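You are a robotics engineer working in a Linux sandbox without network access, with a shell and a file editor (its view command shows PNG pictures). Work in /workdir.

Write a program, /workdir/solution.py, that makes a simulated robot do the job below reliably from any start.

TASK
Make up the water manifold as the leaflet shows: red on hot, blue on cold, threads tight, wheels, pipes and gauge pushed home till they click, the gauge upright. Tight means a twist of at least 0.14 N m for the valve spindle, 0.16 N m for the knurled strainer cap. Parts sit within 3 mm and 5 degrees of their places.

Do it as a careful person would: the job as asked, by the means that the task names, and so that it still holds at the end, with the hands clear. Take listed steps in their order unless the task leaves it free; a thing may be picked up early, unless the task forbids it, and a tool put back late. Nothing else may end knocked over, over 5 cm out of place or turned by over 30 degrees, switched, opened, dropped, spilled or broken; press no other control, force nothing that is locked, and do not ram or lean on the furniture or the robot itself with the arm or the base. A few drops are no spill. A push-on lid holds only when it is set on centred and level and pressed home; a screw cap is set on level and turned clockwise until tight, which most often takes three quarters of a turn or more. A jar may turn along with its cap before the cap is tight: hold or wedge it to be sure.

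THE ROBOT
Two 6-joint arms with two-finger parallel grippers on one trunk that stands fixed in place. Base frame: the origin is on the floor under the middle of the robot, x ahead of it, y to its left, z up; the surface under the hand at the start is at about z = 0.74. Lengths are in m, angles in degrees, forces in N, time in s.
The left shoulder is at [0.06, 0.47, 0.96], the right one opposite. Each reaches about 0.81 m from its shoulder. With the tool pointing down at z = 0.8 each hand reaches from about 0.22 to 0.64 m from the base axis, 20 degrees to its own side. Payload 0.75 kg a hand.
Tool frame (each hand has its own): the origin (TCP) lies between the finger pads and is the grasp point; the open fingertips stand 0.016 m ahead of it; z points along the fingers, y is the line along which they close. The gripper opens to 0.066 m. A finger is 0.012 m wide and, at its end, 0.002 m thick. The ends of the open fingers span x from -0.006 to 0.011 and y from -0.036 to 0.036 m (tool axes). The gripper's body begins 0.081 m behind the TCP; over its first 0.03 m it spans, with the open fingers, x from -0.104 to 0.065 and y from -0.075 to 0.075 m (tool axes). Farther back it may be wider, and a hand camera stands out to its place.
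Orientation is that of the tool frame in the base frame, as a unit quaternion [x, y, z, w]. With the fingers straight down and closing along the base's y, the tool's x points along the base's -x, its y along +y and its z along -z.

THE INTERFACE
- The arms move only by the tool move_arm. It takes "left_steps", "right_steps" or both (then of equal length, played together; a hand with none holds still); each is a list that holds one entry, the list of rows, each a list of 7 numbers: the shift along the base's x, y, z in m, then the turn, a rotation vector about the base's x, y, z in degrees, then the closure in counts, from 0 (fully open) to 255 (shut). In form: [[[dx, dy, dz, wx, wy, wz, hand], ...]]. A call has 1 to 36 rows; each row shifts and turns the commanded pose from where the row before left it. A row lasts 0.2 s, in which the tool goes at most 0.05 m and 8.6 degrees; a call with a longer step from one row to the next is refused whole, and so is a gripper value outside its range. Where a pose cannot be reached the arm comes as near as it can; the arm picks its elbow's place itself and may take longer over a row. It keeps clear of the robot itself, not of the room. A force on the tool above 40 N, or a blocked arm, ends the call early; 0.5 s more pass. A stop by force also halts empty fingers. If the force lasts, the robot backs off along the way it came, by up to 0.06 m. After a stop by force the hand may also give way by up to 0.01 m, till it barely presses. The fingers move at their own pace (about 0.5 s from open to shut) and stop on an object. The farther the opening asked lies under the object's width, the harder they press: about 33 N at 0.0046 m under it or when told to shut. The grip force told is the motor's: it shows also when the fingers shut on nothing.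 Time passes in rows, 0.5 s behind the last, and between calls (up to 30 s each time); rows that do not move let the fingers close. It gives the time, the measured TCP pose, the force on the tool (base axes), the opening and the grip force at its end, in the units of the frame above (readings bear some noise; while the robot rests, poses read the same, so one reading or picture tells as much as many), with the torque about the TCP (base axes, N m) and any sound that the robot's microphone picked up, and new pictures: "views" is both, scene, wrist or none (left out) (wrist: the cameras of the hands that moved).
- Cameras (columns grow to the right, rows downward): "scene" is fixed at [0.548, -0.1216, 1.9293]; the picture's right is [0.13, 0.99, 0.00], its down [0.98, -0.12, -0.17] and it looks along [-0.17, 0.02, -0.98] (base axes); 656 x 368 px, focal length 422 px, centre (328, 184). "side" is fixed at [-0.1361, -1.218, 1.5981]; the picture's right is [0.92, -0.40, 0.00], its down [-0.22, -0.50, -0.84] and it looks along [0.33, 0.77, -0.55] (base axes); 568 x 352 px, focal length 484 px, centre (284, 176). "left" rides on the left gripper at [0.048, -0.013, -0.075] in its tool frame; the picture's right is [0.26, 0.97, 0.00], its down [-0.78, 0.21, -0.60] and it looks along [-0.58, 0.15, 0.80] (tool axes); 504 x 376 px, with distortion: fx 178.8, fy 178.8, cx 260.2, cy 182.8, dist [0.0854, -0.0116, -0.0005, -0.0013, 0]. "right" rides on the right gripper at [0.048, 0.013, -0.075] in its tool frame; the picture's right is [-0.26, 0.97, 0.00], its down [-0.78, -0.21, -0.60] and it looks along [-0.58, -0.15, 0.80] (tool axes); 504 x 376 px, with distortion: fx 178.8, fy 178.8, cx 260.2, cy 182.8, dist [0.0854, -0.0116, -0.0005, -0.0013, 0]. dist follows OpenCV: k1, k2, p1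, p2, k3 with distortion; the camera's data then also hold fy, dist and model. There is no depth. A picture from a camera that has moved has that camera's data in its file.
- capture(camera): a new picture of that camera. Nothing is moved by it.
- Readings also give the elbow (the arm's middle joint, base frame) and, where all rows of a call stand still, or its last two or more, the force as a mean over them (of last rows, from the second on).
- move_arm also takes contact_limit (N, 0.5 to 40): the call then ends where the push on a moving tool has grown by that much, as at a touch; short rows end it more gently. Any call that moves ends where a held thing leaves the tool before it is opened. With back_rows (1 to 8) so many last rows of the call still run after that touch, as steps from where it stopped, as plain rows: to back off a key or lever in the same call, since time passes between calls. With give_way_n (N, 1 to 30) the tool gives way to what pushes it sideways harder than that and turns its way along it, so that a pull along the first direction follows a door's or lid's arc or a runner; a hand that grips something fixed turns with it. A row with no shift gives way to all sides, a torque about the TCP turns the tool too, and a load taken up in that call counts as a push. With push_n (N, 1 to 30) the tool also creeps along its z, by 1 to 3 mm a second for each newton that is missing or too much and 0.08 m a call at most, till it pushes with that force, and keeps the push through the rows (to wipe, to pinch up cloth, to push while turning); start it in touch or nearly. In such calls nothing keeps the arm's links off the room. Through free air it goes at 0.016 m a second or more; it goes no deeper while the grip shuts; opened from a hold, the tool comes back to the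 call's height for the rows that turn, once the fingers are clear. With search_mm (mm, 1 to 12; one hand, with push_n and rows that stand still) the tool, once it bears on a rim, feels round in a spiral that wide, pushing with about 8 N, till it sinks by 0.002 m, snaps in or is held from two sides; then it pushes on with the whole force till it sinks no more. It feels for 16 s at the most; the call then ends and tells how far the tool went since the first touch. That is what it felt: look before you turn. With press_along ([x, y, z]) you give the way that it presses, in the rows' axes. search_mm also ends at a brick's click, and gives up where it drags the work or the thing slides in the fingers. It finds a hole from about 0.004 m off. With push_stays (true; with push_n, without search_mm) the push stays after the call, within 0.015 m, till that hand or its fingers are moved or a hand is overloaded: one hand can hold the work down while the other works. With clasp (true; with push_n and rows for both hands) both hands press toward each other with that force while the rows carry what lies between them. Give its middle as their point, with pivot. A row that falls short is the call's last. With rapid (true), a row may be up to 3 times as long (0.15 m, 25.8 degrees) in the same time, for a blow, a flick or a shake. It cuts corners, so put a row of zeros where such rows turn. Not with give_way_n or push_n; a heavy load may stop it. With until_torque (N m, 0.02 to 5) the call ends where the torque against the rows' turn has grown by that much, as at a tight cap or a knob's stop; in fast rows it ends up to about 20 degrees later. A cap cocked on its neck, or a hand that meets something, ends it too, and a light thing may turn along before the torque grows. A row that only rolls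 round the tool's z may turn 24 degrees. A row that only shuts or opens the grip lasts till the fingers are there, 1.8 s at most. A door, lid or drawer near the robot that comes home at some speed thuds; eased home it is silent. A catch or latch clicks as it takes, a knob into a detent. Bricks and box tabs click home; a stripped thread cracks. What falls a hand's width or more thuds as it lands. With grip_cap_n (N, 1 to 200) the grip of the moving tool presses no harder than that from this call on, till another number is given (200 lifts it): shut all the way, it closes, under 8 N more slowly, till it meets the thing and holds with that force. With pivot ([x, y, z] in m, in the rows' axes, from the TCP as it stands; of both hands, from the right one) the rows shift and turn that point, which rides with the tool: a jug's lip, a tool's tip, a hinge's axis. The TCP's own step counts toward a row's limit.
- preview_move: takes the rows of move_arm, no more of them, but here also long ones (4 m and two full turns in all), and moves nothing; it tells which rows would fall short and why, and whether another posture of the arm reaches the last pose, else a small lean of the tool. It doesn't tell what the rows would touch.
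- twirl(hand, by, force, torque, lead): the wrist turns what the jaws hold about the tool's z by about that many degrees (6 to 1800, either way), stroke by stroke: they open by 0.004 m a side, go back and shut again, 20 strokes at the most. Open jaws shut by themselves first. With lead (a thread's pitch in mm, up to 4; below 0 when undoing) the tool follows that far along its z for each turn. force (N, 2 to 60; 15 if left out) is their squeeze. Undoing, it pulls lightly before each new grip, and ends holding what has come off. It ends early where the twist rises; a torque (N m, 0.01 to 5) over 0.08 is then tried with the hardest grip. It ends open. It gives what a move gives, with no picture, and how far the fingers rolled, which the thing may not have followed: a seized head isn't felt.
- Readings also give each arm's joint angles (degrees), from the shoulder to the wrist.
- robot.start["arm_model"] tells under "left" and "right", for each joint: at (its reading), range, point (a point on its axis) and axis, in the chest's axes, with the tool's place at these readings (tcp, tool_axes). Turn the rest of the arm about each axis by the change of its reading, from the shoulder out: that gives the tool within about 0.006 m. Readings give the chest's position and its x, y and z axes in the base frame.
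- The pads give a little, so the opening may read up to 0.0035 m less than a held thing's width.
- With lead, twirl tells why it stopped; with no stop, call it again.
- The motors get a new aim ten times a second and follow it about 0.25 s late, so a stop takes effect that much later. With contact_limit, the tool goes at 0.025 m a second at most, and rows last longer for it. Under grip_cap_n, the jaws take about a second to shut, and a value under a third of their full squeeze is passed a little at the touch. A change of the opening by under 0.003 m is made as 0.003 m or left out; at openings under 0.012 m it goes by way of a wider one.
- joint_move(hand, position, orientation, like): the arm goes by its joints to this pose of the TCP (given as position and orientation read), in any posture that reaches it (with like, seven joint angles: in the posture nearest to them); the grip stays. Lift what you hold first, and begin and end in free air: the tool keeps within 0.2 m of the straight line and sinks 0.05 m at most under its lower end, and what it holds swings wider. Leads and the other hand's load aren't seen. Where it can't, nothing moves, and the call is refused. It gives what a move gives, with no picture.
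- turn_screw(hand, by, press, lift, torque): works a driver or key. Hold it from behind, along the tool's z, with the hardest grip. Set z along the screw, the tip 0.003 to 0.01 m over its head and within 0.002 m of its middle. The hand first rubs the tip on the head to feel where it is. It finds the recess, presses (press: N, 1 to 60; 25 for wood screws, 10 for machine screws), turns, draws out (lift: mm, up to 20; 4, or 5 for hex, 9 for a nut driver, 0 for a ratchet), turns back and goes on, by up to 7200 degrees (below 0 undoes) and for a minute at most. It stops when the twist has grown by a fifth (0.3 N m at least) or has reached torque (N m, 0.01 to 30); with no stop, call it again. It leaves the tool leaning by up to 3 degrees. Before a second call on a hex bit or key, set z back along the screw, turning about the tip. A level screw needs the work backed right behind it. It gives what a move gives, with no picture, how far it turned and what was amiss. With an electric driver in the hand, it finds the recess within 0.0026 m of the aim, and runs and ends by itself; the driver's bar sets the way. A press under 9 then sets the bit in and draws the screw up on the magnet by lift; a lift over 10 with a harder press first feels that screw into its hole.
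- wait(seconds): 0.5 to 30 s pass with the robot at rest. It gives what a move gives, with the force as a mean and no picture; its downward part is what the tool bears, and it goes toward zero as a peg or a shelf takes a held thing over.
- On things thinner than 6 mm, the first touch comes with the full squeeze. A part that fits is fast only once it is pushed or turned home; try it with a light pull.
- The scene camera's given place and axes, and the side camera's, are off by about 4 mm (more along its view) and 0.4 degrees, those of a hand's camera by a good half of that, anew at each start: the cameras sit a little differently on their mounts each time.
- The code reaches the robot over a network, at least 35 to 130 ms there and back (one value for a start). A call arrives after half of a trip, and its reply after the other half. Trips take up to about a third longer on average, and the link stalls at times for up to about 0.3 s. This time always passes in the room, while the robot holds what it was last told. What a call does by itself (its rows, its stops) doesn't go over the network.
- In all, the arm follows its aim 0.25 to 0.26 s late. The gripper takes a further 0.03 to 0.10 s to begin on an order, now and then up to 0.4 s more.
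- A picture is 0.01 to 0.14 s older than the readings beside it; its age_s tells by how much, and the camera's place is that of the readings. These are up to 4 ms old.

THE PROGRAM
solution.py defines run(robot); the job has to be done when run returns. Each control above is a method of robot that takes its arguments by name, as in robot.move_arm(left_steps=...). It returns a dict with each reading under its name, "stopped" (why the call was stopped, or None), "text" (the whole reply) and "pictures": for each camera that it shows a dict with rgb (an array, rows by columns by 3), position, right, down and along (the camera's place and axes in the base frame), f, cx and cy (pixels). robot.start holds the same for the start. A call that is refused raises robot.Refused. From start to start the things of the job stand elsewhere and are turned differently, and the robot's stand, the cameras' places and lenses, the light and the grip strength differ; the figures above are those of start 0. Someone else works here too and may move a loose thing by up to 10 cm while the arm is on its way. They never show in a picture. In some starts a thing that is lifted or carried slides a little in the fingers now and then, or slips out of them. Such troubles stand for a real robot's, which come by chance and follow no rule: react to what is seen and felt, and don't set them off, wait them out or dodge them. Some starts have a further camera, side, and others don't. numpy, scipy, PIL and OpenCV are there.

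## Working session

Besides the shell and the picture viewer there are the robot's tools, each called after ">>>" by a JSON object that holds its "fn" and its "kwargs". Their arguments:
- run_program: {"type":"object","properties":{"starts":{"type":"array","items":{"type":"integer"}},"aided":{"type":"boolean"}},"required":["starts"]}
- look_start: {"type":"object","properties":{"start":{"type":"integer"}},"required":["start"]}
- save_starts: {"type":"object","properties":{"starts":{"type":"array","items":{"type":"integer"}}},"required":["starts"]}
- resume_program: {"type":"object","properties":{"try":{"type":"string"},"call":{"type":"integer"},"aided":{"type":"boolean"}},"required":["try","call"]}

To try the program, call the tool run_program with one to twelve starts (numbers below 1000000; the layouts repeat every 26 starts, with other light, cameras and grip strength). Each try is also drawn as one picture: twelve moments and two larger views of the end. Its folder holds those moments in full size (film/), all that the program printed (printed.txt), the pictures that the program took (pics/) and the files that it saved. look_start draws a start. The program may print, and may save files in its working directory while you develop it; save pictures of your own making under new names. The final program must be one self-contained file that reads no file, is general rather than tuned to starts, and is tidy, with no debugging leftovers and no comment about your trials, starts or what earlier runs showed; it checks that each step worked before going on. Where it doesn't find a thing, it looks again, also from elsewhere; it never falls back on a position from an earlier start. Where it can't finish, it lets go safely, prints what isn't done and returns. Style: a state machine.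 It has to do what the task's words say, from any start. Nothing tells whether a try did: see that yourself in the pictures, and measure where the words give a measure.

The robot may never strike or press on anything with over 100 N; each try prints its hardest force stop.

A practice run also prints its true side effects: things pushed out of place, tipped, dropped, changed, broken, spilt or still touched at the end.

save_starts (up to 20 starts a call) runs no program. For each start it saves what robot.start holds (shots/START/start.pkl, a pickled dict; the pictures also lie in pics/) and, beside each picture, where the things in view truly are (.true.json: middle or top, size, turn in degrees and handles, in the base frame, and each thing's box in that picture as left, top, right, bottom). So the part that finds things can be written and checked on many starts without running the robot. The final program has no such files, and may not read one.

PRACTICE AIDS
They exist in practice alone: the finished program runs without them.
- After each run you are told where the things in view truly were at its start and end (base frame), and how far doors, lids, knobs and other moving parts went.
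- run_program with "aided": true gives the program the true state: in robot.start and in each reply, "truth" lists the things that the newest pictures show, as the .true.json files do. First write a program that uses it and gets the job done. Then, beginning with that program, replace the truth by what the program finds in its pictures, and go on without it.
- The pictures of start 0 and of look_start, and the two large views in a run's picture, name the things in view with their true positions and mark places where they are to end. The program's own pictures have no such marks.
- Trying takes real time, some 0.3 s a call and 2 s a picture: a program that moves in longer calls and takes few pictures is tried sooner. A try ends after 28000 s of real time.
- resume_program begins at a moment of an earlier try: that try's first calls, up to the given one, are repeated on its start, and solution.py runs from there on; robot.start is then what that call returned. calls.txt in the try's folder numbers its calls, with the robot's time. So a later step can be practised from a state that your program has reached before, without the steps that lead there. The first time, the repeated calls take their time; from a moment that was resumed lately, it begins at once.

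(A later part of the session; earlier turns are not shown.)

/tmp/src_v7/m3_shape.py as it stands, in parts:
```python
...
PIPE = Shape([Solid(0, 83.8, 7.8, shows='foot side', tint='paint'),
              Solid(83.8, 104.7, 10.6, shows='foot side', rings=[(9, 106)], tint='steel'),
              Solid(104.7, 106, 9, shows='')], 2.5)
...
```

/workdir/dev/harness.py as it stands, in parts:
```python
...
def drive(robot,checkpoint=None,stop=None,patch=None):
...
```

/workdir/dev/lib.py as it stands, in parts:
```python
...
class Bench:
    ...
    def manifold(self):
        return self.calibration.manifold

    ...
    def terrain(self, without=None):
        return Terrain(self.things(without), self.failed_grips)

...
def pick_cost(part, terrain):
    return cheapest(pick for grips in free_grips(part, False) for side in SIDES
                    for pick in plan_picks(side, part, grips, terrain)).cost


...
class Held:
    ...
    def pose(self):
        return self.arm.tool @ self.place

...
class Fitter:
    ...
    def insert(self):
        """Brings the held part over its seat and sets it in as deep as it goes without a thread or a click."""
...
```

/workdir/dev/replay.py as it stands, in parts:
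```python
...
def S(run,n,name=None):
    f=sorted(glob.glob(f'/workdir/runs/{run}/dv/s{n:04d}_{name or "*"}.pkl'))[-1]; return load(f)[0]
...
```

View /workdir/runs/038_start1010/film.png

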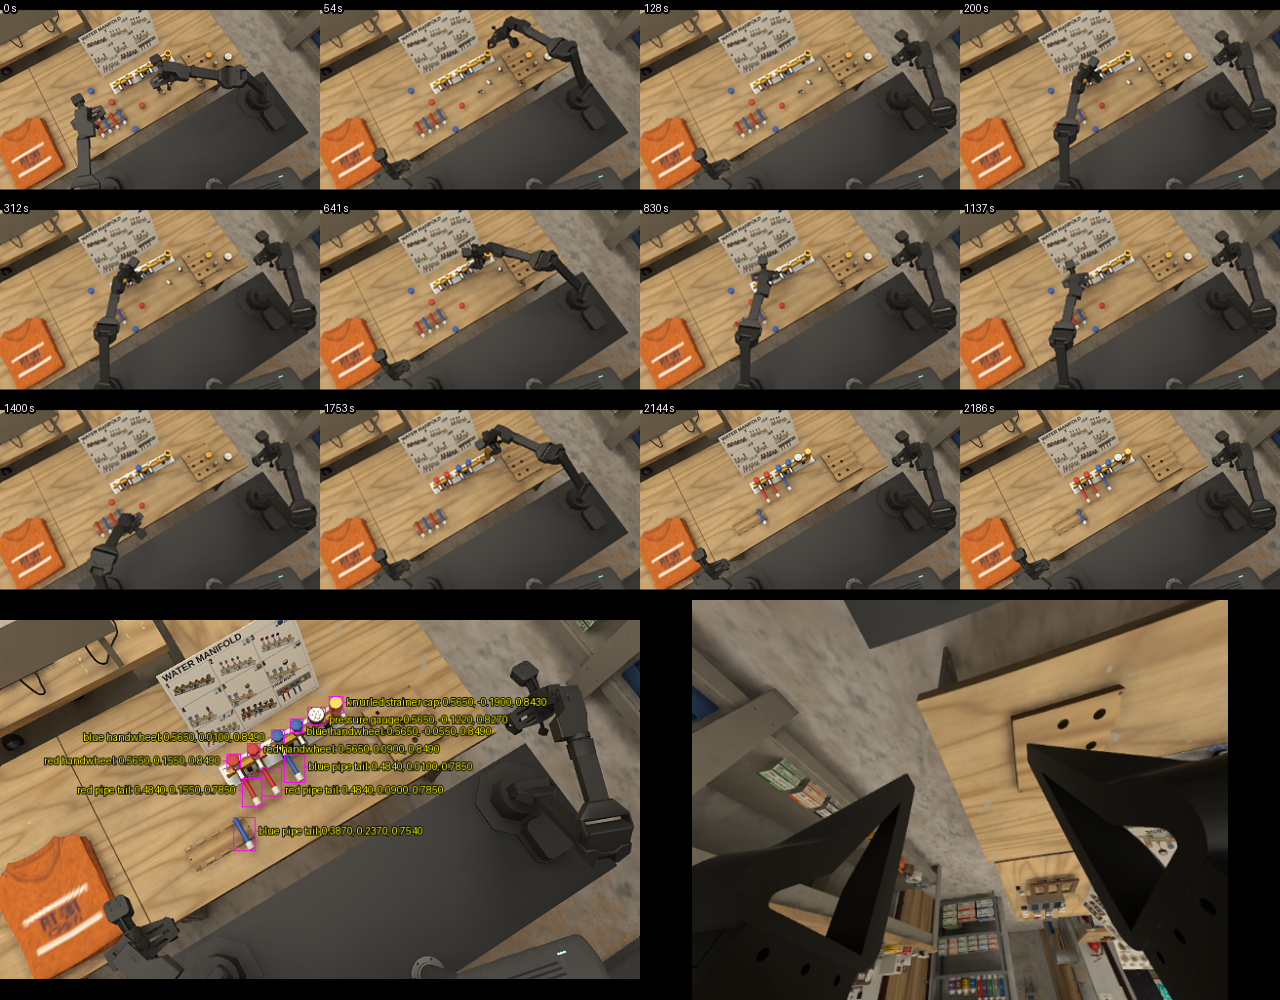

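```bash
cd /workdir && cat > exp/first.py <<'EOF'
import os
os.environ['OMP_NUM_THREADS']=os.environ['OPENBLAS_NUM_THREADS']='1'
from harness import *
def run(robot): drive(robot,stop=lambda F:F.statename=='pick')
EOF
./build.sh exp/first.py; sed -n 40,110p runs/038_start1010/calls.txt | tr '\n' ';'; tail -30 runs/038_start1010/calls.txt | tr '\n' ';'; cat src/m7_plan.py
```

```text
40 85.8 s capture;41 88.0 s joint_move;42 88.1 s capture;43 90.2 s joint_move;44 93.7 s joint_move;45 93.8 s capture;46 98.9 s joint_move;47 99.9 s joint_move;48 100.0 s capture;49 104.8 s joint_move;50 105.7 s joint_move;51 105.8 s capture;52 108.6 s joint_move;53 113.0 s joint_move;54 113.1 s capture;55 117.1 s joint_move;56 120.3 s joint_move;57 120.4 s capture;58 123.6 s joint_move;59 123.7 s capture;60 127.7 s joint_move;61 129.4 s joint_move;62 129.5 s capture;63 131.4 s joint_move;64 131.5 s capture;65 135.1 s joint_move;66 137.3 s joint_move;67 137.4 s capture;68 140.6 s move_arm;69 141.6 s joint_move;70 143.8 s joint_move;71 144.0 s capture;72 146.5 s move_arm;73 146.6 s capture;74 147.7 s move_arm;75 148.5 s move_arm;76 150.0 s move_arm;77 151.2 s move_arm;78 151.3 s capture;79 153.3 s joint_move;80 154.6 s joint_move;81 156.5 s joint_move;82 157.5 s joint_move;83 157.6 s capture;84 159.3 s move_arm;85 159.4 s capture;86 160.8 s move_arm;87 160.9 s capture;88 162.1 s move_arm;89 163.3 s move_arm;90 164.3 s move_arm;91 165.4 s move_arm;92 166.4 s move_arm;93 167.4 s move_arm;94 167.5 s capture;95 168.9 s move_arm;96 169.9 s move_arm;97 171.3 s move_arm;98 174.3 s joint_move;99 175.3 s move_arm;100 178.1 s joint_move;101 178.2 s capture;102 179.5 s move_arm;103 180.3 s move_arm;104 181.1 s move_arm;105 181.9 s move_arm;106 182.7 s move_arm;107 183.6 s move_arm;108 185.4 s move_arm;109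 186.8 s move_arm;110 188.2 s move_arm;1189 2026.6 s capture;1190 2027.8 s move_arm;1191 2028.8 s move_arm;1192 2029.8 s move_arm;1193 2030.8 s move_arm;1194 2031.8 s move_arm;1195 2032.6 s move_arm;1196 2033.6 s move_arm;1197 2035.1 s move_arm;1198 2038.5 s joint_move;1199 2039.5 s joint_move;1200 2040.5 s move_arm;1201 2040.6 s capture;1202 2072.9 s joint_move;1203 2073.1 s capture;1204 2076.1 s joint_move;1205 2076.2 s capture;1206 2108.5 s joint_move;1207 2108.6 s capture;1208 2111.7 s joint_move;1209 2111.8 s capture;1210 2143.9 s joint_move;1211 2144.1 s capture;1212 2147.2 s joint_move;1213 2147.3 s capture;1214 2179.6 s joint_move;1215 2179.7 s capture;1216 2182.8 s joint_move;1217 2182.9 s capture;1218 2185.9 s joint_move;# ---------------------------------------------------------------- planning

HAND_CAMERA = np.array([48, 0, -75]) * MM
CLEAR_SIGHT = unit([-0.3, 0, 1])
LEAST_SLACK = np.array([0, -2]) * MM
STAGE = np.array([0.34, 0, TABLE_Z])
STAND = Shape([Solid(0, 830, rectangle(-200, 205, -620, 620))] + [Solid(0, 1000, 75, (60, y, 0)) for y in (-470, 470)],
              500)


class Terrain:
    """The height of whatever stands on the bench, grown by several margins to tell clearances quickly.

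    shunned: tool poses at which a grip has failed.
    """

    CELL, LOW, SIZE = 2 * MM, np.array([0.0, -0.9]), np.array([500, 900])
    MARGINS = np.array([0, 2, 4, 8, 14, 24], np.float32) * MM

    def __init__(self, things, shunned=()):
        self.shunned = shunned
        top = np.full(self.SIZE, TABLE_Z, np.float32)
        for shape, pose in things + [(STAND, Pose())]:
            for solid, planes in zip(shape.solids, shape.planes):
                self.add(top, pose.apply(solid.corners()), planes[:, :3] @ pose.R.T, planes[:, 3], pose.p)
        self.levels = np.stack([cv2.dilate(top, disc(round(m / self.CELL))) for m in self.MARGINS], -1)

    def cells(self, points):
        return np.clip(np.round((points[..., :2] - self.LOW) / self.CELL).astype(int), 0, self.SIZE - 1)

    def add(self, top, corners, normals, offsets, origin):
        (i0, j0), (i1, j1) = self.cells(corners.min(0)), self.cells(corners.max(0)) + 1
        places = self.LOW + lattice(np.arange(i0, i1), np.arange(j0, j1)) * self.CELL
        slope = np.where(np.abs(normals[:, 2]) < 1e-6, 1e-6, normals[:, 2])
        z = (offsets + 0.4 * MM + normals @ origin - places @ normals[:, :2].T) / slope
        roof, floor = z[:, slope > 0].min(1), z[:, slope < 0].max(1)
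        patch = top[i0:i1, j0:j1]
        np.maximum(patch, np.where(roof > floor, roof, 0).reshape(patch.shape), out=patch, casting='unsafe')

    def clearance(self, points):
        cells = self.cells(points)
        above = points[..., 2:].astype(np.float32) - self.levels[cells[..., 0], cells[..., 1]]
        return np.minimum(above, self.MARGINS).max(-1)

    def slack(self, tools, opening, every=1):
        """How much more room than they need the fingertips have, and the rest of the hand."""
        points, need = (a[::every] for a in hand_points(opening))
        spare = self.clearance(tools.apply(points)) - need
        tips = points[:, 2] > -8 * MM
        return spare[..., tips].min(-1), spare[..., ~tips].min(-1)


def strain(q):
    """The cost of a posture: a straight elbow or wrist and joints near their ends make the arm imprecise."""
    q = np.degrees(q)
    room = (np.minimum(q - np.degrees(JOINT_MIN), np.degrees(JOINT_MAX) - q) * [1, 3, 1, 1, 1, 1]).min(-1)
    cost = sum(np.maximum(short, 0) ** 2 for short in (
        (58 - q[..., 2]) / 13, (26 - np.abs(q[..., 4])) / 7, (14 - room) / 4,
        (np.abs(q[..., 4]) - 85) / 10, (np.abs(q[..., 3]) - 100) / 50, (q[..., 2] - 150) / 8))
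    bad = np.isnan(cost) | (q[..., 2] < 28) | (np.abs(q[..., 4]) < 9) | (room < 6)
    return np.where(bad, np.inf, cost)


def reach_cost(side, sweeps):
    """For each row of tool poses: the strain of going through them, and the posture to begin in."""
    q = postures(side, sweeps)
    jump = np.abs(np.diff(q, axis=-3)).max((-3, -1), initial=0)
    cost = np.where(jump < 45 * DEG, strain(q).max(-2), np.inf)
    return cost.min(-1), np.where(cost[..., :1] <= cost[..., 1:], q[..., 0, 0, :], q[..., 0, 1, :])


def room_cost(terrain, sweeps, opening):
    """For each row of tool poses: the cost of how near the hand comes to things."""
    spare = np.ones((2, len(sweeps.p)))
    for every, step in lattice([11, 1], np.arange(sweeps.p.shape[1])[::-1]):
        free = np.flatnonzero((spare > LEAST_SLACK[:, None]).all(0))
        for k in np.array_split(free, len(free) // (300 * every) + 1):
            spare[:, k] = np.minimum(spare[:, k], terrain.slack(sweeps[k, step], opening, every))
    tips, rest = np.maximum(spare, LEAST_SLACK[:, None])
    cost = 2 * np.exp(-tips / (2 * MM)) + 6 * np.exp(-rest / (5 * MM)) + 12 * (rest < 0)
    return np.where((spare > LEAST_SLACK[:, None]).all(0), cost, np.inf)


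def sweep_cost(side, sweeps, terrain, opening):
    cost, q = reach_cost(side, sweeps)
    possible = np.isfinite(cost)
    cost[possible] += room_cost(terrain, sweeps[possible], opening)
    return cost, q


def slant_cost(tools):
    """The cost of a hand that leans far, or has one finger lower than the other."""
    lean, tilt = angle_between(tools.axis, -Z) / DEG, np.arcsin(np.minimum(np.abs(tools.R[..., 2, 1]), 1)) / DEG
    return np.where((lean < 72) & (tilt < 51), (np.maximum(lean - 35, 0) / 20) ** 2 + (tilt / 25) ** 2, np.inf)


def way_back(tools):
    """The way up that keeps a gripped thing midway between the fingers."""
    across = tools.R[..., 1]
    return unit(Z - across * across[..., 2:])


def approach(tools):
    """The way down to each tool pose: from where the camera has a good view, just above it, and there."""
    up = way_back(tools)
    return stack([tools.shifted(0.035 * (up - tools.axis)), tools.shifted(0.025 * up), tools], tools.p.ndim - 1)


def widened(width, margin):
    return min(width + margin, MAX_OPENING)


class Choice:
    """A planned use of one arm: its cost, the posture to begin in, and what else belongs to it."""

    def __init__(self, cost=np.inf, side=None, q=None, **details):
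        self.cost, self.side, self.q = float(cost), side, q
        self.__dict__.update(details)

    def __bool__(self):
        return bool(np.isfinite(self.cost))


def cheapest(choices):
    return min(choices, key=lambda choice: choice.cost, default=Choice())


def free_grips(part, skewed):
    """Grips from all round that serve to move a part; a skewed one turns it square as the fingers shut."""
    steps = (6, 3, 9) if skewed else (15, 10, 90)
    azimuth, lean, roll = np.radians(lattice(*map(range, (0, 0, 0), (360, 61, 360), steps))).T
    axes = part.pose.R.T @ tool_axes(azimuth, lean)
    axes = axes @ rot_z(heading(axes[:, 2]) + roll)
    for waist in part.kind.waists:
        skew = np.abs(np.degrees(angle_between(axes[..., 1], Z)) % 180 - 90)
        skew = 90 - skew if waist.endwise else skew
        k = (skew < (21 if skewed else 6)) & (angle_between(axes[..., 2], -Z) <= waist.lean)
        if k.any():
            yield waist.grips(axes[k], (skew[k] / 12) ** 2)


def squared(place):
    """Where a part at this place between the fingers ends up when they shut on it."""
    axis = place.axis
    return place.turned(shortest_turn(axis, axis * ([1, 0, 1] if abs(axis[1]) < 0.7 else Y)), pad_point(6))


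def gripping(part, grips):
    """The tool poses for these grips, a little higher where the fingertips would graze what the part lies on."""
    tools = part.pose @ grips.grasps
    ends = lattice(FINGER[0, 1:3], np.array([-0.5, 0.5]) * (grips.width + 16 * MM), FINGER[:1, 0])
    height = tools.apply(ends)[..., 2].min(-1) - part.pose.apply(part.kind.shape.corners)[:, 2].min()
    return tools.shifted(way_back(tools) * np.clip(3.5 * MM - height, 0, 2.5 * MM)[:, None])


def plan_picks(side, part, grips, terrain, onward=0.0, count=1):
    """The best few of these grips on the part, each with the opening to come in with."""
    tools = gripping(part, grips)
    grasps, sweeps = part.pose.inv() @ tools, approach(tools)
    cost, q = reach_cost(side, sweeps)
    cost += slant_cost(tools) + grips.costs
    for tool in terrain.shunned:
        cost += 8 * np.exp(-((tools.R - tool.R) ** 2).sum((1, 2)) / 0.4 - ((tools.p - tool.p) ** 2).sum(1) / 0.04 ** 2)
    room, openings = np.full(len(cost), np.inf), np.zeros(len(cost))
    for margin, extra in ((18 * MM, 0), (10 * MM, 2)):
        k = np.flatnonzero(np.isfinite(cost + onward) & (room > 2 + extra))
        tried = room_cost(terrain, sweeps[k], widened(grips.width, margin)) + extra
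        openings[k[tried < room[k]]] = widened(grips.width, margin)
        room[k] = np.minimum(room[k], tried)
    own, total = cost + room, cost + room + onward
    return [Choice(total[k], side, q[k], own=own[k], part=part, grasp=grasps[k], width=grips.width, opening=openings[k])
            for k in np.argsort(total)[:count] if np.isfinite(total[k])]


def seating_costs(side, job, manifold, terrain, grasps):
    """For each grip and each spin of the part: the cost of taking it into its seat, and the posture above it."""
    kind = job.kind
    depths = np.array([-0.03, 0, kind.home if kind.fixing == 'click' else kind.entry + 2 * MM])
    sweeps = manifold @ job.at(depths, SPINS[:, None]) @ grasps[:, None, None]
    flat = Pose(sweeps.p.reshape(-1, 3, 3), sweeps.R.reshape(-1, 3, 3, 3))
    cost, q = sweep_cost(side, flat, terrain, widened(kind.waist.width, 12 * MM))
    return (cost + slant_cost(flat[:, 0])).reshape(-1, len(SPINS)), q.reshape(-1, len(SPINS), 6)


def spin_costs(kind):
    askew = np.abs(wrap(SPINS - DIAL_UPRIGHT))
    return (2 * (askew > 0.01) + askew) * (kind is GAUGES)


def fitting_costs(side, job, manifold, terrain):
    """The cost of fitting the part with each of the grips that serve for that."""
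    n = len(SPINS)
    table = seating_costs(side, job, manifold, terrain, job.kind.grips.grasps[::n])[0]
    return 1.5 * (table[:, (np.arange(n)[:, None] + np.arange(n)) % n] + spin_costs(job.kind)).min(2).ravel()


def plan_direct(part, terrain, fitting):
    """The best grip that takes a part from where it lies into its seat."""
    best = cheapest(pick for side in SIDES for pick in plan_picks(side, part, part.kind.grips, terrain, fitting[side]))
    best.direct = True
    return best


def bare_radius(terrain, spots, most, height):
    """How far round each spot on the table nothing stands that high."""
    rings = np.arange(0, most, 5 * MM)
    around = spots[:, None, None] + np.array([raised(polygon(32, r), height) for r in rings])
    return np.minimum.accumulate(terrain.clearance(around).min(2) > 0, axis=1).sum(1) * 5 * MM


def levelled(place):
    """The same place, with the round part spun so that it can be laid on its side with both fingers level."""
    up = unit(np.cross(place.axis, np.cross(-Z - 0.01 * X, place.axis)))
    return Pose(place.p, np.c_[np.cross(up, place.axis), up, place.axis])


class Staging:
    """Ways to lay a part on a free spot within both arms' reach, and the cost of fitting it from there."""

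    def __init__(self, kind, terrain, fitting, tumbled):
        self.kind, self.terrain, self.fitting, self.tumbled = kind, terrain, fitting, tumbled
        self.rests = kind.rests if tumbled else kind.rests[:1]
        spots = self.free_spots(6)
        rest, spot, spin = lattice(range(len(self.rests)), range(len(spots)), range(len(SPINS))).T
        self.poses = stack([kind.resting(self.rests[i], spots[j], SPINS[k]) for i, j, k in zip(rest, spot, spin)])
        onward = np.full(len(spot), 40.0)
        for side in SIDES:
            k = np.flatnonzero(np.isfinite(fitting[side]))
            tools = self.poses[:, None] @ kind.grips.grasps[k]
            cost = reach_cost(side, tools[:, :, None])[0] + slant_cost(tools) + kind.grips.costs[k] + fitting[side][k]
            onward = np.minimum(onward, cost.min(1, initial=np.inf))
        self.onward = onward + 0.2 * spot

    def free_spots(self, count):
        spots, chosen = STAGE + lattice(np.arange(-0.04, 0.12, 0.02), np.arange(-0.24, 0.25, 0.02), [0]), []
        size = np.linalg.norm(self.kind.shape.corners - self.kind.shape.middle, axis=1).max()
        rank = np.linalg.norm(spots - STAGE, axis=1) - 8 * bare_radius(self.terrain, spots, size + 0.05, 1 * MM)
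        for _ in range(count):
            chosen.append(spots[rank.argmin()])
            rank[np.linalg.norm(spots - chosen[-1], axis=1) < 0.05] += 0.2
        return chosen

    def promise(self, grips):
        """For each grip on a tumbled part: about what it costs to go on from it, by how far the hand must lean."""
        slant = angle_between(grips.grasps.axis, Z)[:, None] + np.radians([tilt for tilt, _ in self.rests])
        return (slant_cost(Pose(R=rot_y(slant))) + self.onward.reshape(len(self.rests), -1).min(1)).min(1)

    def tools(self, place, tip=0):
        """For each way to lay the part that is held at this place in the fingers, the tool's pose."""
        spun = levelled(place) if self.tumbled else place
        tools = self.poses @ spun.turned(rot_y(tip * DEG), pad_point()).inv()
        lowest = (tools @ place).apply(self.kind.shape.corners)[..., 2].min(1)
        return tools.shifted(Z * (TABLE_Z + (1.5 + abs(tip) / 15) * MM - lowest)[:, None])

    def estimate(self, side, place):
        tools = self.tools(place)
        return (reach_cost(side, tools[:, None])[0] + slant_cost(tools) + self.onward).min()

    def plan(self, side, place, width, tip=0):
        """The best way to lay it. With tip, it is let go that many degrees off its rest, to fall the rest."""
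        tools, choices = self.tools(place, tip), []
        cost, q = sweep_cost(side, approach(tools), self.terrain, widened(width, 12 * MM))
        cost += slant_cost(tools) + (tip / 8) ** 2
        for k in np.argsort(cost + self.onward)[:5]:
            if np.isfinite(cost[k]):
                fetch = plan_direct(Part(self.kind, self.poses[k], 1, True), self.terrain, self.fitting)
                choices.append(Choice(cost[k] + min(40, fetch.cost), side, q[k], pose=self.poses[k],
                                      let_go=(tools[k] @ place).shifted(-Z * 1.5 * MM)))
        return cheapest(choices)


def plan_relay(part, terrain, later, fitting, skewed):
    """The best grip that takes a part from where it lies to a pose from which it can be fitted later."""
    staging, picks = Staging(part.kind, later, fitting, is_tumbled(part.kind, part.pose)), []
    for grips in free_grips(part, skewed):
        promise = staging.promise(grips) if staging.tumbled else 0.0
        picks += [pick for side in SIDES for pick in plan_picks(side, part, grips, terrain, promise, 40)]
    picks.sort(key=lambda pick: pick.own + staging.estimate(pick.side, squared(pick.grasp.inv())))
    best = Choice()
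    for k, pick in enumerate(picks[:12]):
        if k < 3 or not best:
            pick.cost = pick.own + staging.plan(pick.side, squared(pick.grasp.inv()), pick.width).cost + 3
            best = cheapest([best, pick])
    best.direct = False
    return best


def ease(part, terrain):
    """How much room the hand has to spare in its best grip on the part; below zero where none fits."""
    best = -40 * MM
    for grips in free_grips(part, False):
        tools = gripping(part, grips)
        for side in SIDES:
            k = np.isfinite(reach_cost(side, tools[:, None])[0] + slant_cost(tools))
            if k.any():
                tips, rest = terrain.slack(tools[k], widened(grips.width, 12 * MM), 3)
                best = max(best, np.minimum(4 * tips, rest).max() - grips.costs.min() * MM)
    return best


def shoves(part, terrain):
    """Ways to shove a low part along, the best first: the point touched, the move and where the part should end."""
    skin = part.pose.apply(np.vstack([solid.corners(4) for solid in part.kind.shape.solids]))
    middle, foot, lying = part.middle, skin[:, 2].min(), abs(part.pose.axis[2]) < 0.7
    if part.pose.axis[2] > 0.9 and skin[:, 2].max() - foot > 42 * MM:
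        return []
    footprint = raised(polygon(12, part.kind.waist.width / 2), foot - middle[2])
    grounded, options = terrain.clearance(middle + footprint).min(), []
    for angle, aside, length in lattice(SPINS, np.array([0, -6, 6, -12, 12][:1 + 4 * lying]) * MM, [0.022, 0.045]):
        way, across = rot_z(angle).T[:2]
        band = skin[np.abs((skin - middle) @ across - aside) < 7.5 * MM]
        lever = way * ((middle - band) @ way).max(initial=0) - across * aside
        slant = wrap(heading(lever) - angle)
        turn = 2 * np.arctan(np.tan(slant / 2) * np.exp(length * norm(lever) / (lever @ lever + 0.012 ** 2))) - slant
        end = Part(part.kind, part.pose.turned(rot_z(turn), middle - lever).shifted(way * length), 1.0, False)
        track = np.linspace(middle, end.middle, 5)[:, None] + footprint
        if len(band) and abs(turn) < 60 * DEG and terrain.clearance(track).min() > grounded - 1 * MM:
            spot = np.r_[end.middle[:2], TABLE_Z]
            away = min(norm(spot - shoulder) for shoulder in SHOULDER.values())
            likely = [end.pose.turned(rot_z(a * DEG), end.middle) for a in ((-20, 20) if lying else (0,))]
            merit = np.mean([min(ease(Part(part.kind, pose, 1.0, False), terrain), 10 * MM) for pose in likely])
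            merit += 0.3 * (bare_radius(terrain, spot[None], 0.07, 0.01)[0] - away)
            options.append(Choice(-merit / MM, touch=np.r_[(middle - lever)[:2], foot], move=way * length, end=end))
    return sorted(options, key=lambda option: option.cost)


def plan_shove(side, place, options, terrain, crowded):
    """The best of these shoves for a pipe that is held as a stick, at this place in the fingers.

    terrain is the bench without the part to be shoved, crowded the bench with it.
    """
    azimuth, lean, spin = np.radians(lattice(range(0, 360, 30), range(0, 31, 10), range(0, 360, 15))).T
    axes = rot_z(azimuth) @ rot_y(lean) @ rot_z(spin - azimuth)
    body, best = np.vstack([solid.corners(6) for solid in PIPE.solids]) + Z * 3 * MM, Choice()
    for option in options:
        head_start = option.cost - options[0].cost
        if head_start > best.cost:
            break
        way = unit(option.move)
        start = Pose(option.touch + Z * 14 * MM - way * 16 * MM, axes) @ Pose(-Z * 6 * MM)
        move = option.move + way * 8 * MM
        sticks = stack([start.shifted(shift) for shift in (Z * 0.035, 0, move / 2, move)], 1)
        room = np.minimum(crowded.clearance(sticks[:, :2].apply(body)), terrain.clearance(sticks[:, 2:].apply(body)))
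        room = room.min((1, 2))
        k = np.flatnonzero(room > 1.9 * MM)
        cost, q = sweep_cost(side, sticks[k] @ place.inv(), crowded, 20 * MM)
        cost += head_start + 10 * np.exp(-room[k] / (3 * MM)) + (lean[k] / (20 * DEG)) ** 2
        best = cheapest([best] + [Choice(cost[i], side, q[i], start=start[k[i]], move=move, end=option.end)
                                  for i in np.argsort(cost)[:1]])
    return best


def stick_costs(bench, part):
    """For each arm and each grip on a pipe: the cost of shoving the part with it."""
    terrain, crowded = bench.terrain(part), bench.terrain()
    grasps, options = PIPES['red'].grips.grasps, shoves(part, terrain)
    lean = angle_between(grasps.axis, -Z) / DEG
    return {side: np.where(lean < 68, (lean - 55) / 5, np.inf)
            + plan_shove(side, grasps[lean.argmin()].inv(), options, terrain, crowded).cost for side in SIDES}


def plan_fetch(bench, parts, fitting, direct=True):
    """Which of the parts to take and how: straight to its use if that is easy, else first to a better place."""
    places = [(part, bench.terrain(part)) for part in parts]
    choices = [plan_direct(part, terrain, fitting) for part, terrain in places if direct and not must_be_righted(part)]
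    for skewed, limit in ((False, 9), (True, 20)):
        if cheapest(choices).cost > limit:
            choices += [plan_relay(part, terrain, bench.forecast(part.kind, part), fitting, skewed)
                        for part, terrain in places]
    return cheapest(choices)


def must_be_righted(part):
    """A gauge is stood up before it is fitted, so that its dial can be read."""
    return part.kind is GAUGES and is_tumbled(GAUGES, part.pose)


def pick_cost(part, terrain):
    return cheapest(pick for grips in free_grips(part, False) for side in SIDES
                    for pick in plan_picks(side, part, grips, terrain)).cost


def gets_shut_in(bench, part):
    """Whether the parts that are fitted before this one will stand in the way of taking it."""
    x, y, _ = bench.manifold.local(part.middle) / MM
    if x < (-190 if part.kind.shape is PIPE else -90) or not -460 < y < 120:
        return False
    later = pick_cost(part, bench.forecast(part.kind, part))
    return later > 12 or later > pick_cost(part, bench.terrain(part)) + 4


def stroke_tools(centre, azimuths, lean, roll):
    axes = tool_axes(azimuths, lean, roll)
    return Pose(centre - axes @ pad_point(), axes)


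def plan_strokes(centre, width, terrain, spans):
    """The best arc for turning what stands upright at the centre; spans are clockwise, in degrees."""
    lean, roll, start = np.radians(lattice(range(0, 61, 5), (0, 180), range(0, 360, 10))).T
    choices = []
    for side in SIDES:
        for span in spans:
            along = np.radians(np.linspace(0, span, int(abs(span) / 20) + 2))
            arcs = stroke_tools(centre, start[:, None] - along, lean[:, None], roll[:, None])
            for margin, extra in ((20 * MM, 0), (13 * MM, 2)):
                cost, q = sweep_cost(side, arcs, terrain, widened(width, margin))
                cost += extra + 2 * (lean / (45 * DEG)) ** 2 + 0.3 * roll + 3 * (1 - span / spans[0])
                k = cost.argmin()
                choices.append(Choice(cost[k], side, q[k], lean=lean[k], roll=roll[k], start=start[k],
                                      span=span * DEG, opening=widened(width, margin)))
    return cheapest(choices)


def aimed(targets, axes, distances):
    """Tool poses whose camera sees the targets just past the fingertips."""
    return Pose(targets - (axes @ (HAND_CAMERA + distances[:, None] * CLEAR_SIGHT)[..., None])[..., 0], axes)


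def plan_view(target, slant, terrain, handicaps, used, load):
    """A posture that shows the target from near, at about this slant from above, and not from a used place.

    handicaps: for each arm that may serve, what it costs to use it. load: points of what the hand carries.
    """
    tries = lattice(np.radians(range(0, 360, 15)), np.radians([5, 20, 35, 50, 62]), np.radians([0, 90, 180, 270]),
                    [0.15, 0.18, 0.22])
    tools = aimed(target, tool_axes(*tries.T[:3]), tries[:, 3])
    eyes = tools.apply(HAND_CAMERA[None])[:, 0]
    sight = target + unit(eyes - target)[:, None] * np.arange(0.03, 0.14, 0.005)[:, None]
    taste = ((angle_between(eyes - target, Z) / DEG - slant) / 15) ** 2 + 25 * tries[:, 3]
    taste += 6 * np.exp(-np.maximum(terrain.clearance(sight).min(1), -10 * MM) / (8 * MM))
    taste[terrain.clearance(tools.apply(load)).min(1, initial=1) < 20 * MM] = np.inf
    for eye in used:
        taste += 8 * np.exp(-(np.linalg.norm(eyes - eye, axis=1) / 0.08) ** 2)
    choices = []
    for side, handicap in handicaps.items():
        cost, q = reach_cost(side, tools[:, None])
        near = np.argsort(cost + taste)[:200]
        cost = (cost + taste)[near] + room_cost(terrain, tools[near, None].shifted(-Z * 0.015), MAX_OPENING)
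        choices.append(Choice(cost.min() + handicap, side, q[near[cost.argmin()]]))
    return cheapest(choices)


def calibration_postures(side, manifold, terrain, count):
    """Postures as unlike each other as can be that all show the manifold; the first is the plainest."""
    tries = lattice(np.arange(-330, 1, 55) * MM, np.radians(range(-80, 81, 20)), np.radians([10, 25, 40, 55]),
                    np.radians(range(-120, 181, 60)), [0.17, 0.21])
    tools = aimed(manifold.apply(tries[:, :1] * Y + Z * 0.06), tool_axes(*tries.T[1:4]), tries[:, 4])
    cost, q = reach_cost(side, tools[:, None])
    safe = (cost < 3) & (tools.p[:, 2] > TABLE_Z + 0.125) & (tools.p[:, 0] < manifold.p[0] + 0.02)
    safe[safe] = np.isfinite(room_cost(terrain, tools[safe, None].shifted(-Z * 0.035), MAX_OPENING))
    tries, q, cost = tries[safe], q[safe], cost[safe]
    oddness = 10 * np.abs(tries[:, 0] + 0.165) + np.abs(tries[:, 3]) - 10 * tries[:, 4] + cost + np.abs(q[:, 3])
    chosen = [oddness.argmin()]
    while len(chosen) < count:
        apart = np.linalg.norm((q[:, None] - q[chosen]) * [2, 2, 2, 1, 1.5, 0.5], axis=2).min(1)
        chosen.append((apart - 0.1 * cost).argmax())
    return list(q[chosen])


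def parking(side):
    return inverse(side, Pose([0.22, 1.1 * SHOULDER[side][1], 1.03], tool_axes(0, 10 * DEG)), np.zeros(6))


def route(side, start, goal, terrain, opening, load):
    """Stations from one posture to another between which the hand and its load (points) keep clear."""
    lift = np.radians([0, -7, 4, 0, 0, 0])
    points, need = hand_points(opening)
    points, need = np.vstack([points[::2], load]), np.r_[need[::2], np.zeros(len(load))]

    def spare(q):
        return (terrain.clearance(forward(side, q).apply(points)) - need).min(-1)

    ends = spare(np.array([start, goal]))
    best = -np.inf, None
    for up, down in sorted(lattice(range(6), range(6)).tolist(), key=lambda k: sum(k) + 0.1 * abs(k[0] - k[1])):
        stations = [start + up * lift] * bool(up) + [goal + down * lift] * bool(down) + [goal]
        way = np.vstack([np.linspace(a, b, int(np.abs(b - a).max() / (2 * DEG)) + 3)
                         for a, b in zip([start] + stations, stations)])
        places = forward(side, way).p
        eased = [end - 3 * MM + 0.15 * np.linalg.norm(places - p, axis=1) for end, p in zip(ends, places[[0, -1]])]
        margin = (spare(way) - np.minimum(np.minimum(*eased), 18 * MM)).min()
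        if margin >= 0:
            return stations
        best = max(best, (margin, stations), key=lambda b: b[0])
    if best[0] < -12 * MM:
        raise Trouble(f'no free way for the {side} arm')
    return best[1]
```

>>> {"fn": "run_program", "kwargs": {"starts": [1010], "aided": true}}

```text
start 1010: the program ran to its end; ended at 127 s after 71 calls; force stops 0; side effects: none; picture: runs/039_start1010/film.png
truly, at the start (base frame, m): mesh strainer middle [0.371, -0.41, 0.787], turned -98.0 degrees; valve spindle middle [0.463, -0.222, 0.752], turned 75.0 degrees; red handwheel middle [0.497, 0.245, 0.751], turned -102.0 degrees; red pipe tail middle [0.387, 0.287, 0.754], turned -90.0 degrees; valve spindle middle [0.394, -0.047, 0.752], turned -36.0 degrees; red handwheel middle [0.384, 0.1, 0.751], turned -58.0 degrees; red pipe tail middle [0.387, 0.381, 0.754], turned -90.0 degrees; valve spindle middle [0.428, -0.115, 0.752], turned 113.0 degrees; blue handwheel middle [0.624, 0.319, 0.751], turned -11.0 degrees; blue pipe tail middle [0.387, 0.237, 0.754], turned -90.0 degrees; valve spindle middle [0.308, -0.276, 0.752], turned 155.0 degrees; blue handwheel middle [0.281, 0.204, 0.751], turned -135.0 degrees; blue pipe tail middle [0.387, 0.335, 0.754], turned -90.0 degrees; knurled strainer cap middle [0.443, -0.414, 0.773], turned -102.0 degrees; pressure gauge middle [0.372, -0.511, 0.763], turned -151.0 degrees
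truly, at the end (base frame, m): mesh strainer middle [0.371, -0.41, 0.787], turned -98.0 degrees; valve spindle middle [0.463, -0.222, 0.752], turned 75.0 degrees; red handwheel middle [0.497, 0.245, 0.751], turned -102.0 degrees; red pipe tail middle [0.387, 0.287, 0.754], turned -90.0 degrees; valve spindle middle [0.394, -0.047, 0.752], turned -36.0 degrees; red handwheel middle [0.384, 0.1, 0.751], turned -58.0 degrees; red pipe tail middle [0.387, 0.381, 0.754], turned -90.0 degrees; valve spindle middle [0.428, -0.115, 0.752], turned 113.0 degrees; blue handwheel middle [0.624, 0.319, 0.751], turned -11.0 degrees; blue pipe tail middle [0.387, 0.237, 0.754], turned -90.0 degrees; valve spindle middle [0.308, -0.276, 0.752], turned 155.0 degrees; blue handwheel middle [0.281, 0.204, 0.751], turned -135.0 degrees; blue pipe tail middle [0.387, 0.335, 0.754], turned -90.0 degrees; knurled strainer cap middle [0.443, -0.414, 0.773], turned -102.0 degrees; pressure gauge middle [0.372, -0.511, 0.763], turned -151.0 degrees; leaflet middle [0.77, 0.01, 0.873], turned -88.0 degrees
```

```bash
cd /workdir && cat runs/039_start1010/log.txt | cut -c1-200; ls runs/039_start1010/dv; cat dev/replay.py; sed -n '/^CRADLE/,+3p' src/m3_shape.py
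```

```text
[0 t0 real0 cpu0] set_up 
[3 t4 real5 cpu0] calibrate 
  sight 5 left (0.65, 798)
  sight 7 left (0.61, 435)
  sight 9 left (0.69, 1156)
  sight 11 left (0.6, 1065)
  sight 13 left (0.6, 1121)
  sight 15 left (0.61, 952)
  sight 17 left (0.74, 620)
  sight 20 right (0.75, 883)
  sight 22 right (0.78, 414)
  sight 24 right (0.75, 1104)
  sight 26 right (0.78, 467)
  sight 28 right (0.68, 762)
  sight 31 right (0.73, 834)
  sight 33 right (0.78, 831)
[33 t70 real78 cpu3] survey 
  parts 35 pi0.76 pi0.74 pi0.72 pi0.71 st0.83 wh0.83 ca0.83 wh0.81 wh0.77 wh0.75 ga0.73 sp0.62 sp0.59 sp0.59 sp0.58 ga0.49? ga0.42? ca0.37? ga0.33? pi0.22?
[35 t73 real83 cpu5] scout 
  parts 37 ga*0.74 st*0.68 ca*0.77F
[37 t77 real88 cpu5] scout 
  parts 40 wh*0.90
[40 t82 real94 cpu6] scout 
  parts 42 wh*0.78 pi0.31
[42 t85 real97 cpu6] scout 
  parts 44 wh*0.87 sp0.60 sp0.44 st0.31?
[44 t87 real101 cpu7] scout 
  parts 46 pi*0.77 pi0.53 wh*0.56 pi0.42F pi0.30 wh0.36
[46 t90 real105 cpu7] scout 
  parts 48 wh0.87 wh*0.79 pi0.32
[48 t92 real108 cpu8] scout 
  parts 50 pi*0.76 pi*0.74 pi0.61 wh*0.71 pi0.38F
[50 t94 real111 cpu9] scout 
  parts 52 pi*0.77 pi*0.76 wh0.83 pi0.64 wh0.72 pi*0.54
[52 t96 real114 cpu9] scout 
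  parts 55 sp*0.63
[55 t103 real121 cpu10] scout 
  parts 58 sp*0.73 sp*0.59 sp0.53 sp0.30? sp0.29? sp0.25?
[58 t106 real126 cpu11] scout 
  parts 61 wh0.86 sp*0.66 sp0.41 st0.38? sp0.26?
[61 t111 real132 cpu12] scout 
  parts 64 pi*0.85 pi0.84 wh0.88 pi0.53 pi0.40
[64 t116 real139 cpu12] scout 
  parts 66
[66 t118 real142 cpu13] scout 
[66 t118 real142 cpu13] scout 
[66 t118 real142 cpu13] choose 
  fetch spindle right 8.4 q[ 51  28 119  -7 -17   5] direct [-171. -203.   11.] tilt90 w25 skew0 lean50
[66 t118 real142 cpu13] close_in spindle 3
  parts 70 wh0.80 sp0.53 sp0.52 wh0.44? st0.28?
[71 t127 real152 cpu14] pick spindle 3
>> undone ['spindle 3', 'spindle 4', 'spindle 2', 'spindle 1', 'blue wheel 3', 'blue wheel 4', 'red wheel 2', 'red wheel 1', 'strainer', 'strainer cap', 'gauge', 'blue pipe 3', 'blue pipe 4', 'red pip
s0000_set_up.pkl
s0003_calibrate.pkl
s0033_survey.pkl
s0066_choose.pkl
s0066_close_in.pkl
s0071_pick.pkl
v0003.pkl
v0005.pkl
v0007.pkl
v0009.pkl
v0011.pkl
v0013.pkl
v0015.pkl
v0017.pkl
v0020.pkl
v0022.pkl
v0024.pkl
v0026.pkl
v0028.pkl
v0031.pkl
v0033.pkl
v0035.pkl
v0037.pkl
v0040.pkl
v0042.pkl
v0044.pkl
v0046.pkl
v0048.pkl
v0050.pkl
v0052.pkl
v0055.pkl
v0058.pkl
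v0061.pkl
v0064.pkl
v0066.pkl
v0070.pkl
from harness import *
from recs import crop,grid
import glob,re
def V(run,n):
    d=load(f'/workdir/runs/{run}/dv/v{n:04d}.pkl'); v=View.__new__(View); v.__dict__.update(d['view']); v.rgb=cv2.imdecode(v.rgb,1); v.image=v.rgb.astype(np.float32)
    v.__dict__.setdefault('carried',[]); v.truth,v.state,v.job,v.held,v.n,v.run=d['truth'],d['state'],d['job'],d['held'],n,run
    if d['bench']:
        B=Bench.__new__(Bench); B.table=Pose([.2,-.6,.74]); B.__dict__.update(d['bench']); B.calibration=Calibration({},d['manifold']); v.bench=B
    return v
def numbers(run): return sorted(int(f[-8:-4]) for f in glob.glob(f'/workdir/runs/{run}/dv/v*.pkl'))
def S(run,n,name=None):
    f=sorted(glob.glob(f'/workdir/runs/{run}/dv/s{n:04d}_{name or "*"}.pkl'))[-1]; return load(f)[0]
def draw(v,items,p=None,half=.045,size=400,text=''):
    im,pr=crop(v,items[0][1].apply(items[0][0].middle) if p is None else p,half,size)
    for (sh,po),col in zip(items,[(0,255,0),(255,0,255),(0,255,255),(255,255,0)]*9):
        for u in pr(po.apply(v.outline(sh,po,[it for it in items if it[1] is not po])[:,:3])): cv2.circle(im,tuple(np.round(u*8).astype(int).tolist()),7,col,-1,cv2.LINE_AA,3)
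    cv2.putText(im,text or '%s %d'%(v.run[-7:],v.n),(2,14),0,.45,(255,255,0)); return im
def insertions(run):
    """lists of views from the grasp to the first view inside the seat"""
    cur=[]
    for n in numbers(run):
        v=V(run,n)
        if v.held and v.state in('pick','insert'):
            if v.state=='pick': cur=[]
            cur.append(v)
        else:
            if len(cur)>3 and cur[-1].state=='insert': yield cur
            cur=[]
CRADLE = Shape([Solid(0, 80, rectangle(-30, 30, -14, 2))], 100)

# A part's origin is the middle of the end that goes in first; its z points back out of the hole.
SPINDLE = Shape([Solid(0.8, 12, 8.9, shows='foot side', tint='brass'),
```

```bash
cd /workdir && cat > t.py <<'EOF'
import sys
sys.path.insert(0,'dev')
from replay import *
F=S('039_start1010',66,'choose'); b=F.bench
np.set_printoptions(precision=3)
for p in b.loose:
    if p.kind.shape is PIPE: print(p.kind.name,p.middle,p.pose.axis,p.score,p.sure,'R',p.pose.R[:,0],pick_cost(p,b.terrain(p)))
for s,p in b.rack: print(p.p,p.R.round(2).tolist())
print(b.manifold.p)
EOF
OMP_NUM_THREADS=1 python t.py; sed -n '/^class Solid/,/^class Shape/p' src/m3_shape.py
```

```text
blue pipe [0.39  0.334 0.753] [-1.     0.007  0.008] 0.7698541283607483 True R [-0.007 -1.     0.   ] 1.1050151869402756
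red pipe [0.39  0.285 0.753] [-1.     0.011  0.011] 0.7609420418739319 True R [-0.011 -1.     0.   ] 1.018163524338417
blue pipe [0.39  0.235 0.754] [-1.     0.014  0.012] 0.5429183958518483 True R [-0.014 -1.    -0.   ] 0.8079452250955573
red pipe [0.39  0.38  0.753] [-1.     0.002  0.009] 0.8543564081192017 True R [-0.002 -1.    -0.   ] 0.9510852467079837
[0.443 0.334 0.754] [[-0.01, 0.01, -1.0], [-1.0, -0.0, 0.01], [0.0, 1.0, 0.01]]
[0.443 0.285 0.754] [[-0.01, 0.01, -1.0], [-1.0, -0.0, 0.01], [0.0, 1.0, 0.01]]
[0.443 0.234 0.754] [[-0.01, 0.01, -1.0], [-1.0, -0.0, 0.01], [-0.0, 1.0, 0.01]]
[0.443 0.38  0.754] [[-0.0, 0.01, -1.0], [-1.0, -0.0, 0.0], [-0.0, 1.0, 0.01]]
[0.568 0.155 0.741]
class Solid:
    """An upright cylinder or prism in its own frame. `shows` names the edges that a camera can make out."""

    def __init__(self, z0, z1, section, at=(0, 0, 0), axes=np.eye(3), shows='foot side top', rings=(), tint=None):
        self.frame = Pose(np.array(at) * MM, axes)
        self.z0, self.z1, self.shows, self.tint = z0 * MM, z1 * MM, shows, tint
        self.radius = section * MM if np.isscalar(section) else None
        self.outline = (polygon(12, section) if self.radius else section) * MM
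        self.rings = [(r * MM, z * MM) for r, z in rings]

    def planes(self):
        """Twelve side planes and two end planes, as outward normals and offsets."""
        along = np.roll(self.outline, -1, 0) - self.outline
        normals = np.c_[along[:, 1], -along[:, 0]] / np.linalg.norm(along, axis=1)[:, None]
        sides = np.c_[normals, np.zeros(len(normals)), (normals * self.outline).sum(1)]
        planes = np.vstack([np.resize(sides, (12, 4)), [0, 0, 1, self.z1], [0, 0, -1, -self.z0]])
        normals = planes[:, :3] @ self.frame.R.T
        return np.c_[normals, planes[:, 3] + normals @ self.frame.p]

    def creases(self, step):
        """Points and tangents on the edges that do not depend on where the camera is."""
        found = [np.zeros((0, 6))]
        ends = [z for z, name in ((self.z0, 'foot'), (self.z1, 'top')) if name in self.shows]
        for r, z in self.rings + [(self.radius, z) for z in ends if self.radius]:
            around = polygon(max(12, int(2 * np.pi * r / step)), 1, 3)
            found.append(np.c_[r * around, np.full(len(around), z), -around[:, 1], around[:, 0], 0 * around[:, 0]])
        if not self.radius:
            for a, b in zip(self.outline, np.roll(self.outline, -1, 0)):
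                found += [segment(np.r_[a, z], np.r_[b, z], step) for z in ends]
                if 'side' in self.shows:
                    found.append(segment(np.r_[a, self.z0], np.r_[a, self.z1], step))
        return self.placed(np.vstack(found))

    def silhouette(self, eye, step):
        e = self.frame.local(eye)
        if not self.radius or 'side' not in self.shows or np.hypot(e[0], e[1]) <= self.radius:
            return np.zeros((0, 6))
        spread = np.arccos(self.radius / np.hypot(e[0], e[1]))
        feet = [self.radius * np.array([np.cos(a), np.sin(a)]) for a in (heading(e) - spread, heading(e) + spread)]
        return self.placed(np.vstack([segment(np.r_[f, self.z0], np.r_[f, self.z1], step) for f in feet]))

    def placed(self, samples):
        return np.c_[self.frame.apply(samples[:, :3]), samples[:, 3:] @ self.frame.R.T]

    def core(self):
        ring = np.vstack([0.7 * self.outline[::max(1, len(self.outline) // 6)], [0, 0]])
        return self.frame.apply(np.vstack([raised(ring, z) for z in segment(Z * self.z0, Z * self.z1, 6 * MM)[:, 2]]))

    def corners(self, levels=2):
        return self.frame.apply(np.vstack([raised(self.outline, z) for z in np.linspace(self.z0, self.z1, levels)]))


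def segment(a, b, step):
    n = max(1, int(round(norm(b - a) / step)))
    return np.c_[a + (np.arange(n)[:, None] + 0.5) / n * (b - a), np.tile(unit(b - a), (n, 1))]


def behind(points, eye, planes, margin):
    """Which points lie behind one of the convex bodies, each grown by the margin, as seen from the eye."""
    room = planes[..., 3] + margin - planes[..., :3] @ eye
    rate = ((points - eye) @ planes[..., :3].reshape(-1, 3).T).reshape((len(points),) + room.shape)
    t = room / np.where(np.abs(rate) < 1e-12, 1e-12, rate)
    enter, leave = np.where(rate < 0, t, 0).max(2), np.where(rate >= 0, t, 1).min(2)
    return (np.minimum(leave, 1) > np.maximum(enter, 0)).any(1)


class Shape:
```

```bash
cd /workdir && sed -n '/^class View/,/def project/p;/^def given_pose/,+6p' src/m4_vision.py; sed -n '/^class Calibration/,$p' src/m4_vision.py; cat runs/038_start1010/pics/062_left.json
```

```text
def given_pose(picture):
    axes = np.array([picture['right'], picture['down'], picture['along']], float).T
    return Pose(picture['position'], to_matrix(to_vector(axes)))


class View:
class View:
    """A picture, the camera's pose and, for a hand camera, the hand that shows in it."""
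    """A picture, the camera's pose and, for a hand camera, the hand that shows in it."""

    def __init__(self, picture, pose, tool=None, opening=None):
        self.rgb = np.asarray(picture['rgb'])
        self.image = self.rgb.astype(np.float32)
        self.pose, self.tool, self.opening = pose, tool, opening
        self.focal = np.array([picture['f'], picture.get('fy', picture['f'])], float)
        self.centre = np.array([picture['cx'], picture['cy']]) - 0.5
        self.lens = np.array(picture.get('dist', np.zeros(5)), float)
        self.fingers = finger_planes(opening) if tool else None
        self.carried = []

    def project(self, points):
class Calibration:
    """Joint offsets, hand camera mounts and the manifold's pose, from all that the hands have seen of it."""

    ARM_SPREAD = np.r_[np.radians([1, 1, 1, 4, 4, 4]), [3 * MM] * 3, [0.3 * DEG] * 3]
    MANIFOLD_SPREAD = np.r_[8 * MM, 8 * MM, 0.7 * MM, 0.02 * DEG, 0.02 * DEG, 0.3 * DEG]

    def __init__(self, arms, manifold):
        self.arms, self.first, self.manifold = arms, manifold, manifold
        self.x = np.zeros(30)
        self.sightings = []

    def span(self, side):
        return slice(6, 18) if side == 'left' else slice(18, 30)

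    def camera(self, side, q, given):
        x = self.x[self.span(side)]
        mount = nudged(forward(side, q).inv() @ given, x[6:])
        return forward(side, q + x[:6]) @ mount

    def view(self, arm, picture):
        view = View(picture, self.camera(arm.side, arm.q, given_pose(picture)), arm.tool, arm.opening)
        view.source = arm.side, arm.q.copy(), given_pose(picture)
        return view

    def seen_count(self, side):
        return sum(source[0] == side for source, _, _ in self.sightings)

    def wobble(self, view, shift, turn):
        """Covariance of the manifold's pose that comes of a camera off by so many mm and degrees."""
        lever = np.eye(6)
        lever[:3, 3:] = np.cross(np.eye(3), self.manifold.p - view.pose.p).T
        return lever @ doubt_of(shift, turn) @ lever.T

    def locate(self, view, others):
        """The manifold's pose as this view has it, which takes out what is left of the arm's error."""
        fit = fit_edges([view], MANIFOLD, self.manifold, self.wobble(view, 1, 0.4), (4, 3, 2, 1.5, 1, 1), others)
        return fit.pose if fit.score > 0.35 and fit.count > 60 else self.manifold

    def guesses(self, view):
        """Poses of the manifold that match the view if the wrist is read up to 8 degrees wrong."""
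        samples = view.outline(MANIFOLD, self.manifold)[::3]
        if len(samples) < 20:
            return []
        maps, points = edge_maps(view, 2.0), self.manifold.apply(samples[:, :3])
        turns = Rotation.from_rotvec(lattice(*[np.radians(np.arange(-8, 8.1, 1))] * 3)).as_matrix()
        found = []
        for pivot in (view.pose.p, view.tool.p - view.tool.axis * HAND):
            moved = pivot + (points - pivot) @ turns.transpose(0, 2, 1)
            order = np.argsort(-edge_scores(view, maps, samples, self.manifold, moved))
            found += [self.manifold.turned(turns[k], pivot) for k in order[[0, 6]]]
        return found

    def sight(self, view, others=()):
        """Fits the manifold in a hand camera's view and learns from it."""
        known = self.seen_count(view.source[0])
        if known < 2:
            fits = [fit_edges([view], MANIFOLD, guess, self.wobble(view, 8, 4), (4, 3, 3, 2, 2, 1.5, 1, 1), others)
                    for guess in [self.manifold] + self.guesses(view)]
            fit = max(fits, key=lambda f: f.score)
        elif known < 5:
            fit = fit_edges([view], MANIFOLD, self.manifold, self.wobble(view, 4, 2), (5, 4, 3, 2, 1.5, 1, 1), others)
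        else:
            fit = fit_edges([view], MANIFOLD, self.manifold, self.wobble(view, 1, 0.4), (2.5, 2, 1.5, 1, 1), others)
        if fit.score < 0.42 or fit.count < 120:
            return None
        doubt = np.linalg.inv(fit.information + np.eye(6)) + self.wobble(view, 0.25, 0.08)
        self.sightings.append((view.source, view.pose.inv() @ fit.pose, np.linalg.inv(doubt)))
        self.solve()
        return fit

    def solve(self):
        prior = np.r_[self.MANIFOLD_SPREAD, self.ARM_SPREAD, self.ARM_SPREAD] ** -2
        for k in range(4):
            normal, pull = np.diag(prior), -prior * self.x
            for (side, q, given), seen, weight in self.sightings:
                camera, span = self.camera(side, q, given), self.span(side)
                tool, axes, points = chain(side, q + self.x[span][:6])
                where = camera @ seen
                slope = np.zeros((6, 30))
                slope[:, :6] = -np.eye(6)
                slope[:, span] = np.vstack([np.c_[np.cross(axes, where.p - points), axes],
                                            np.c_[tool.R.T, np.zeros((3, 3))],
                                            np.c_[np.cross(tool.R.T, where.p - camera.p), tool.R.T]]).T
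                miss = difference(where, self.manifold)
                weight = weight / (1 + (k > 1) * miss @ weight @ miss / 40)
                normal += slope.T @ weight @ slope
                pull -= slope.T @ weight @ miss
            self.x += np.linalg.solve(normal, pull)
            self.manifold = nudged(self.first, self.x[:6])
        for side, arm in self.arms.items():
            arm.offset = self.x[self.span(side)][:6].copy()
{"position": [0.3392, 0.0782, 0.889], "right": [-0.5151, 0.857, -0.0122], "down": [0.6604, 0.4058, 0.6318], "along": [0.5464, 0.3174, -0.775], "f": 178.8, "cx": 260.2, "cy": 182.8, "fy": 178.8, "dist": [0.0854, -0.0116, -0.0005, -0.0013, 0], "model": "radial", "age_s": 0.027}
```

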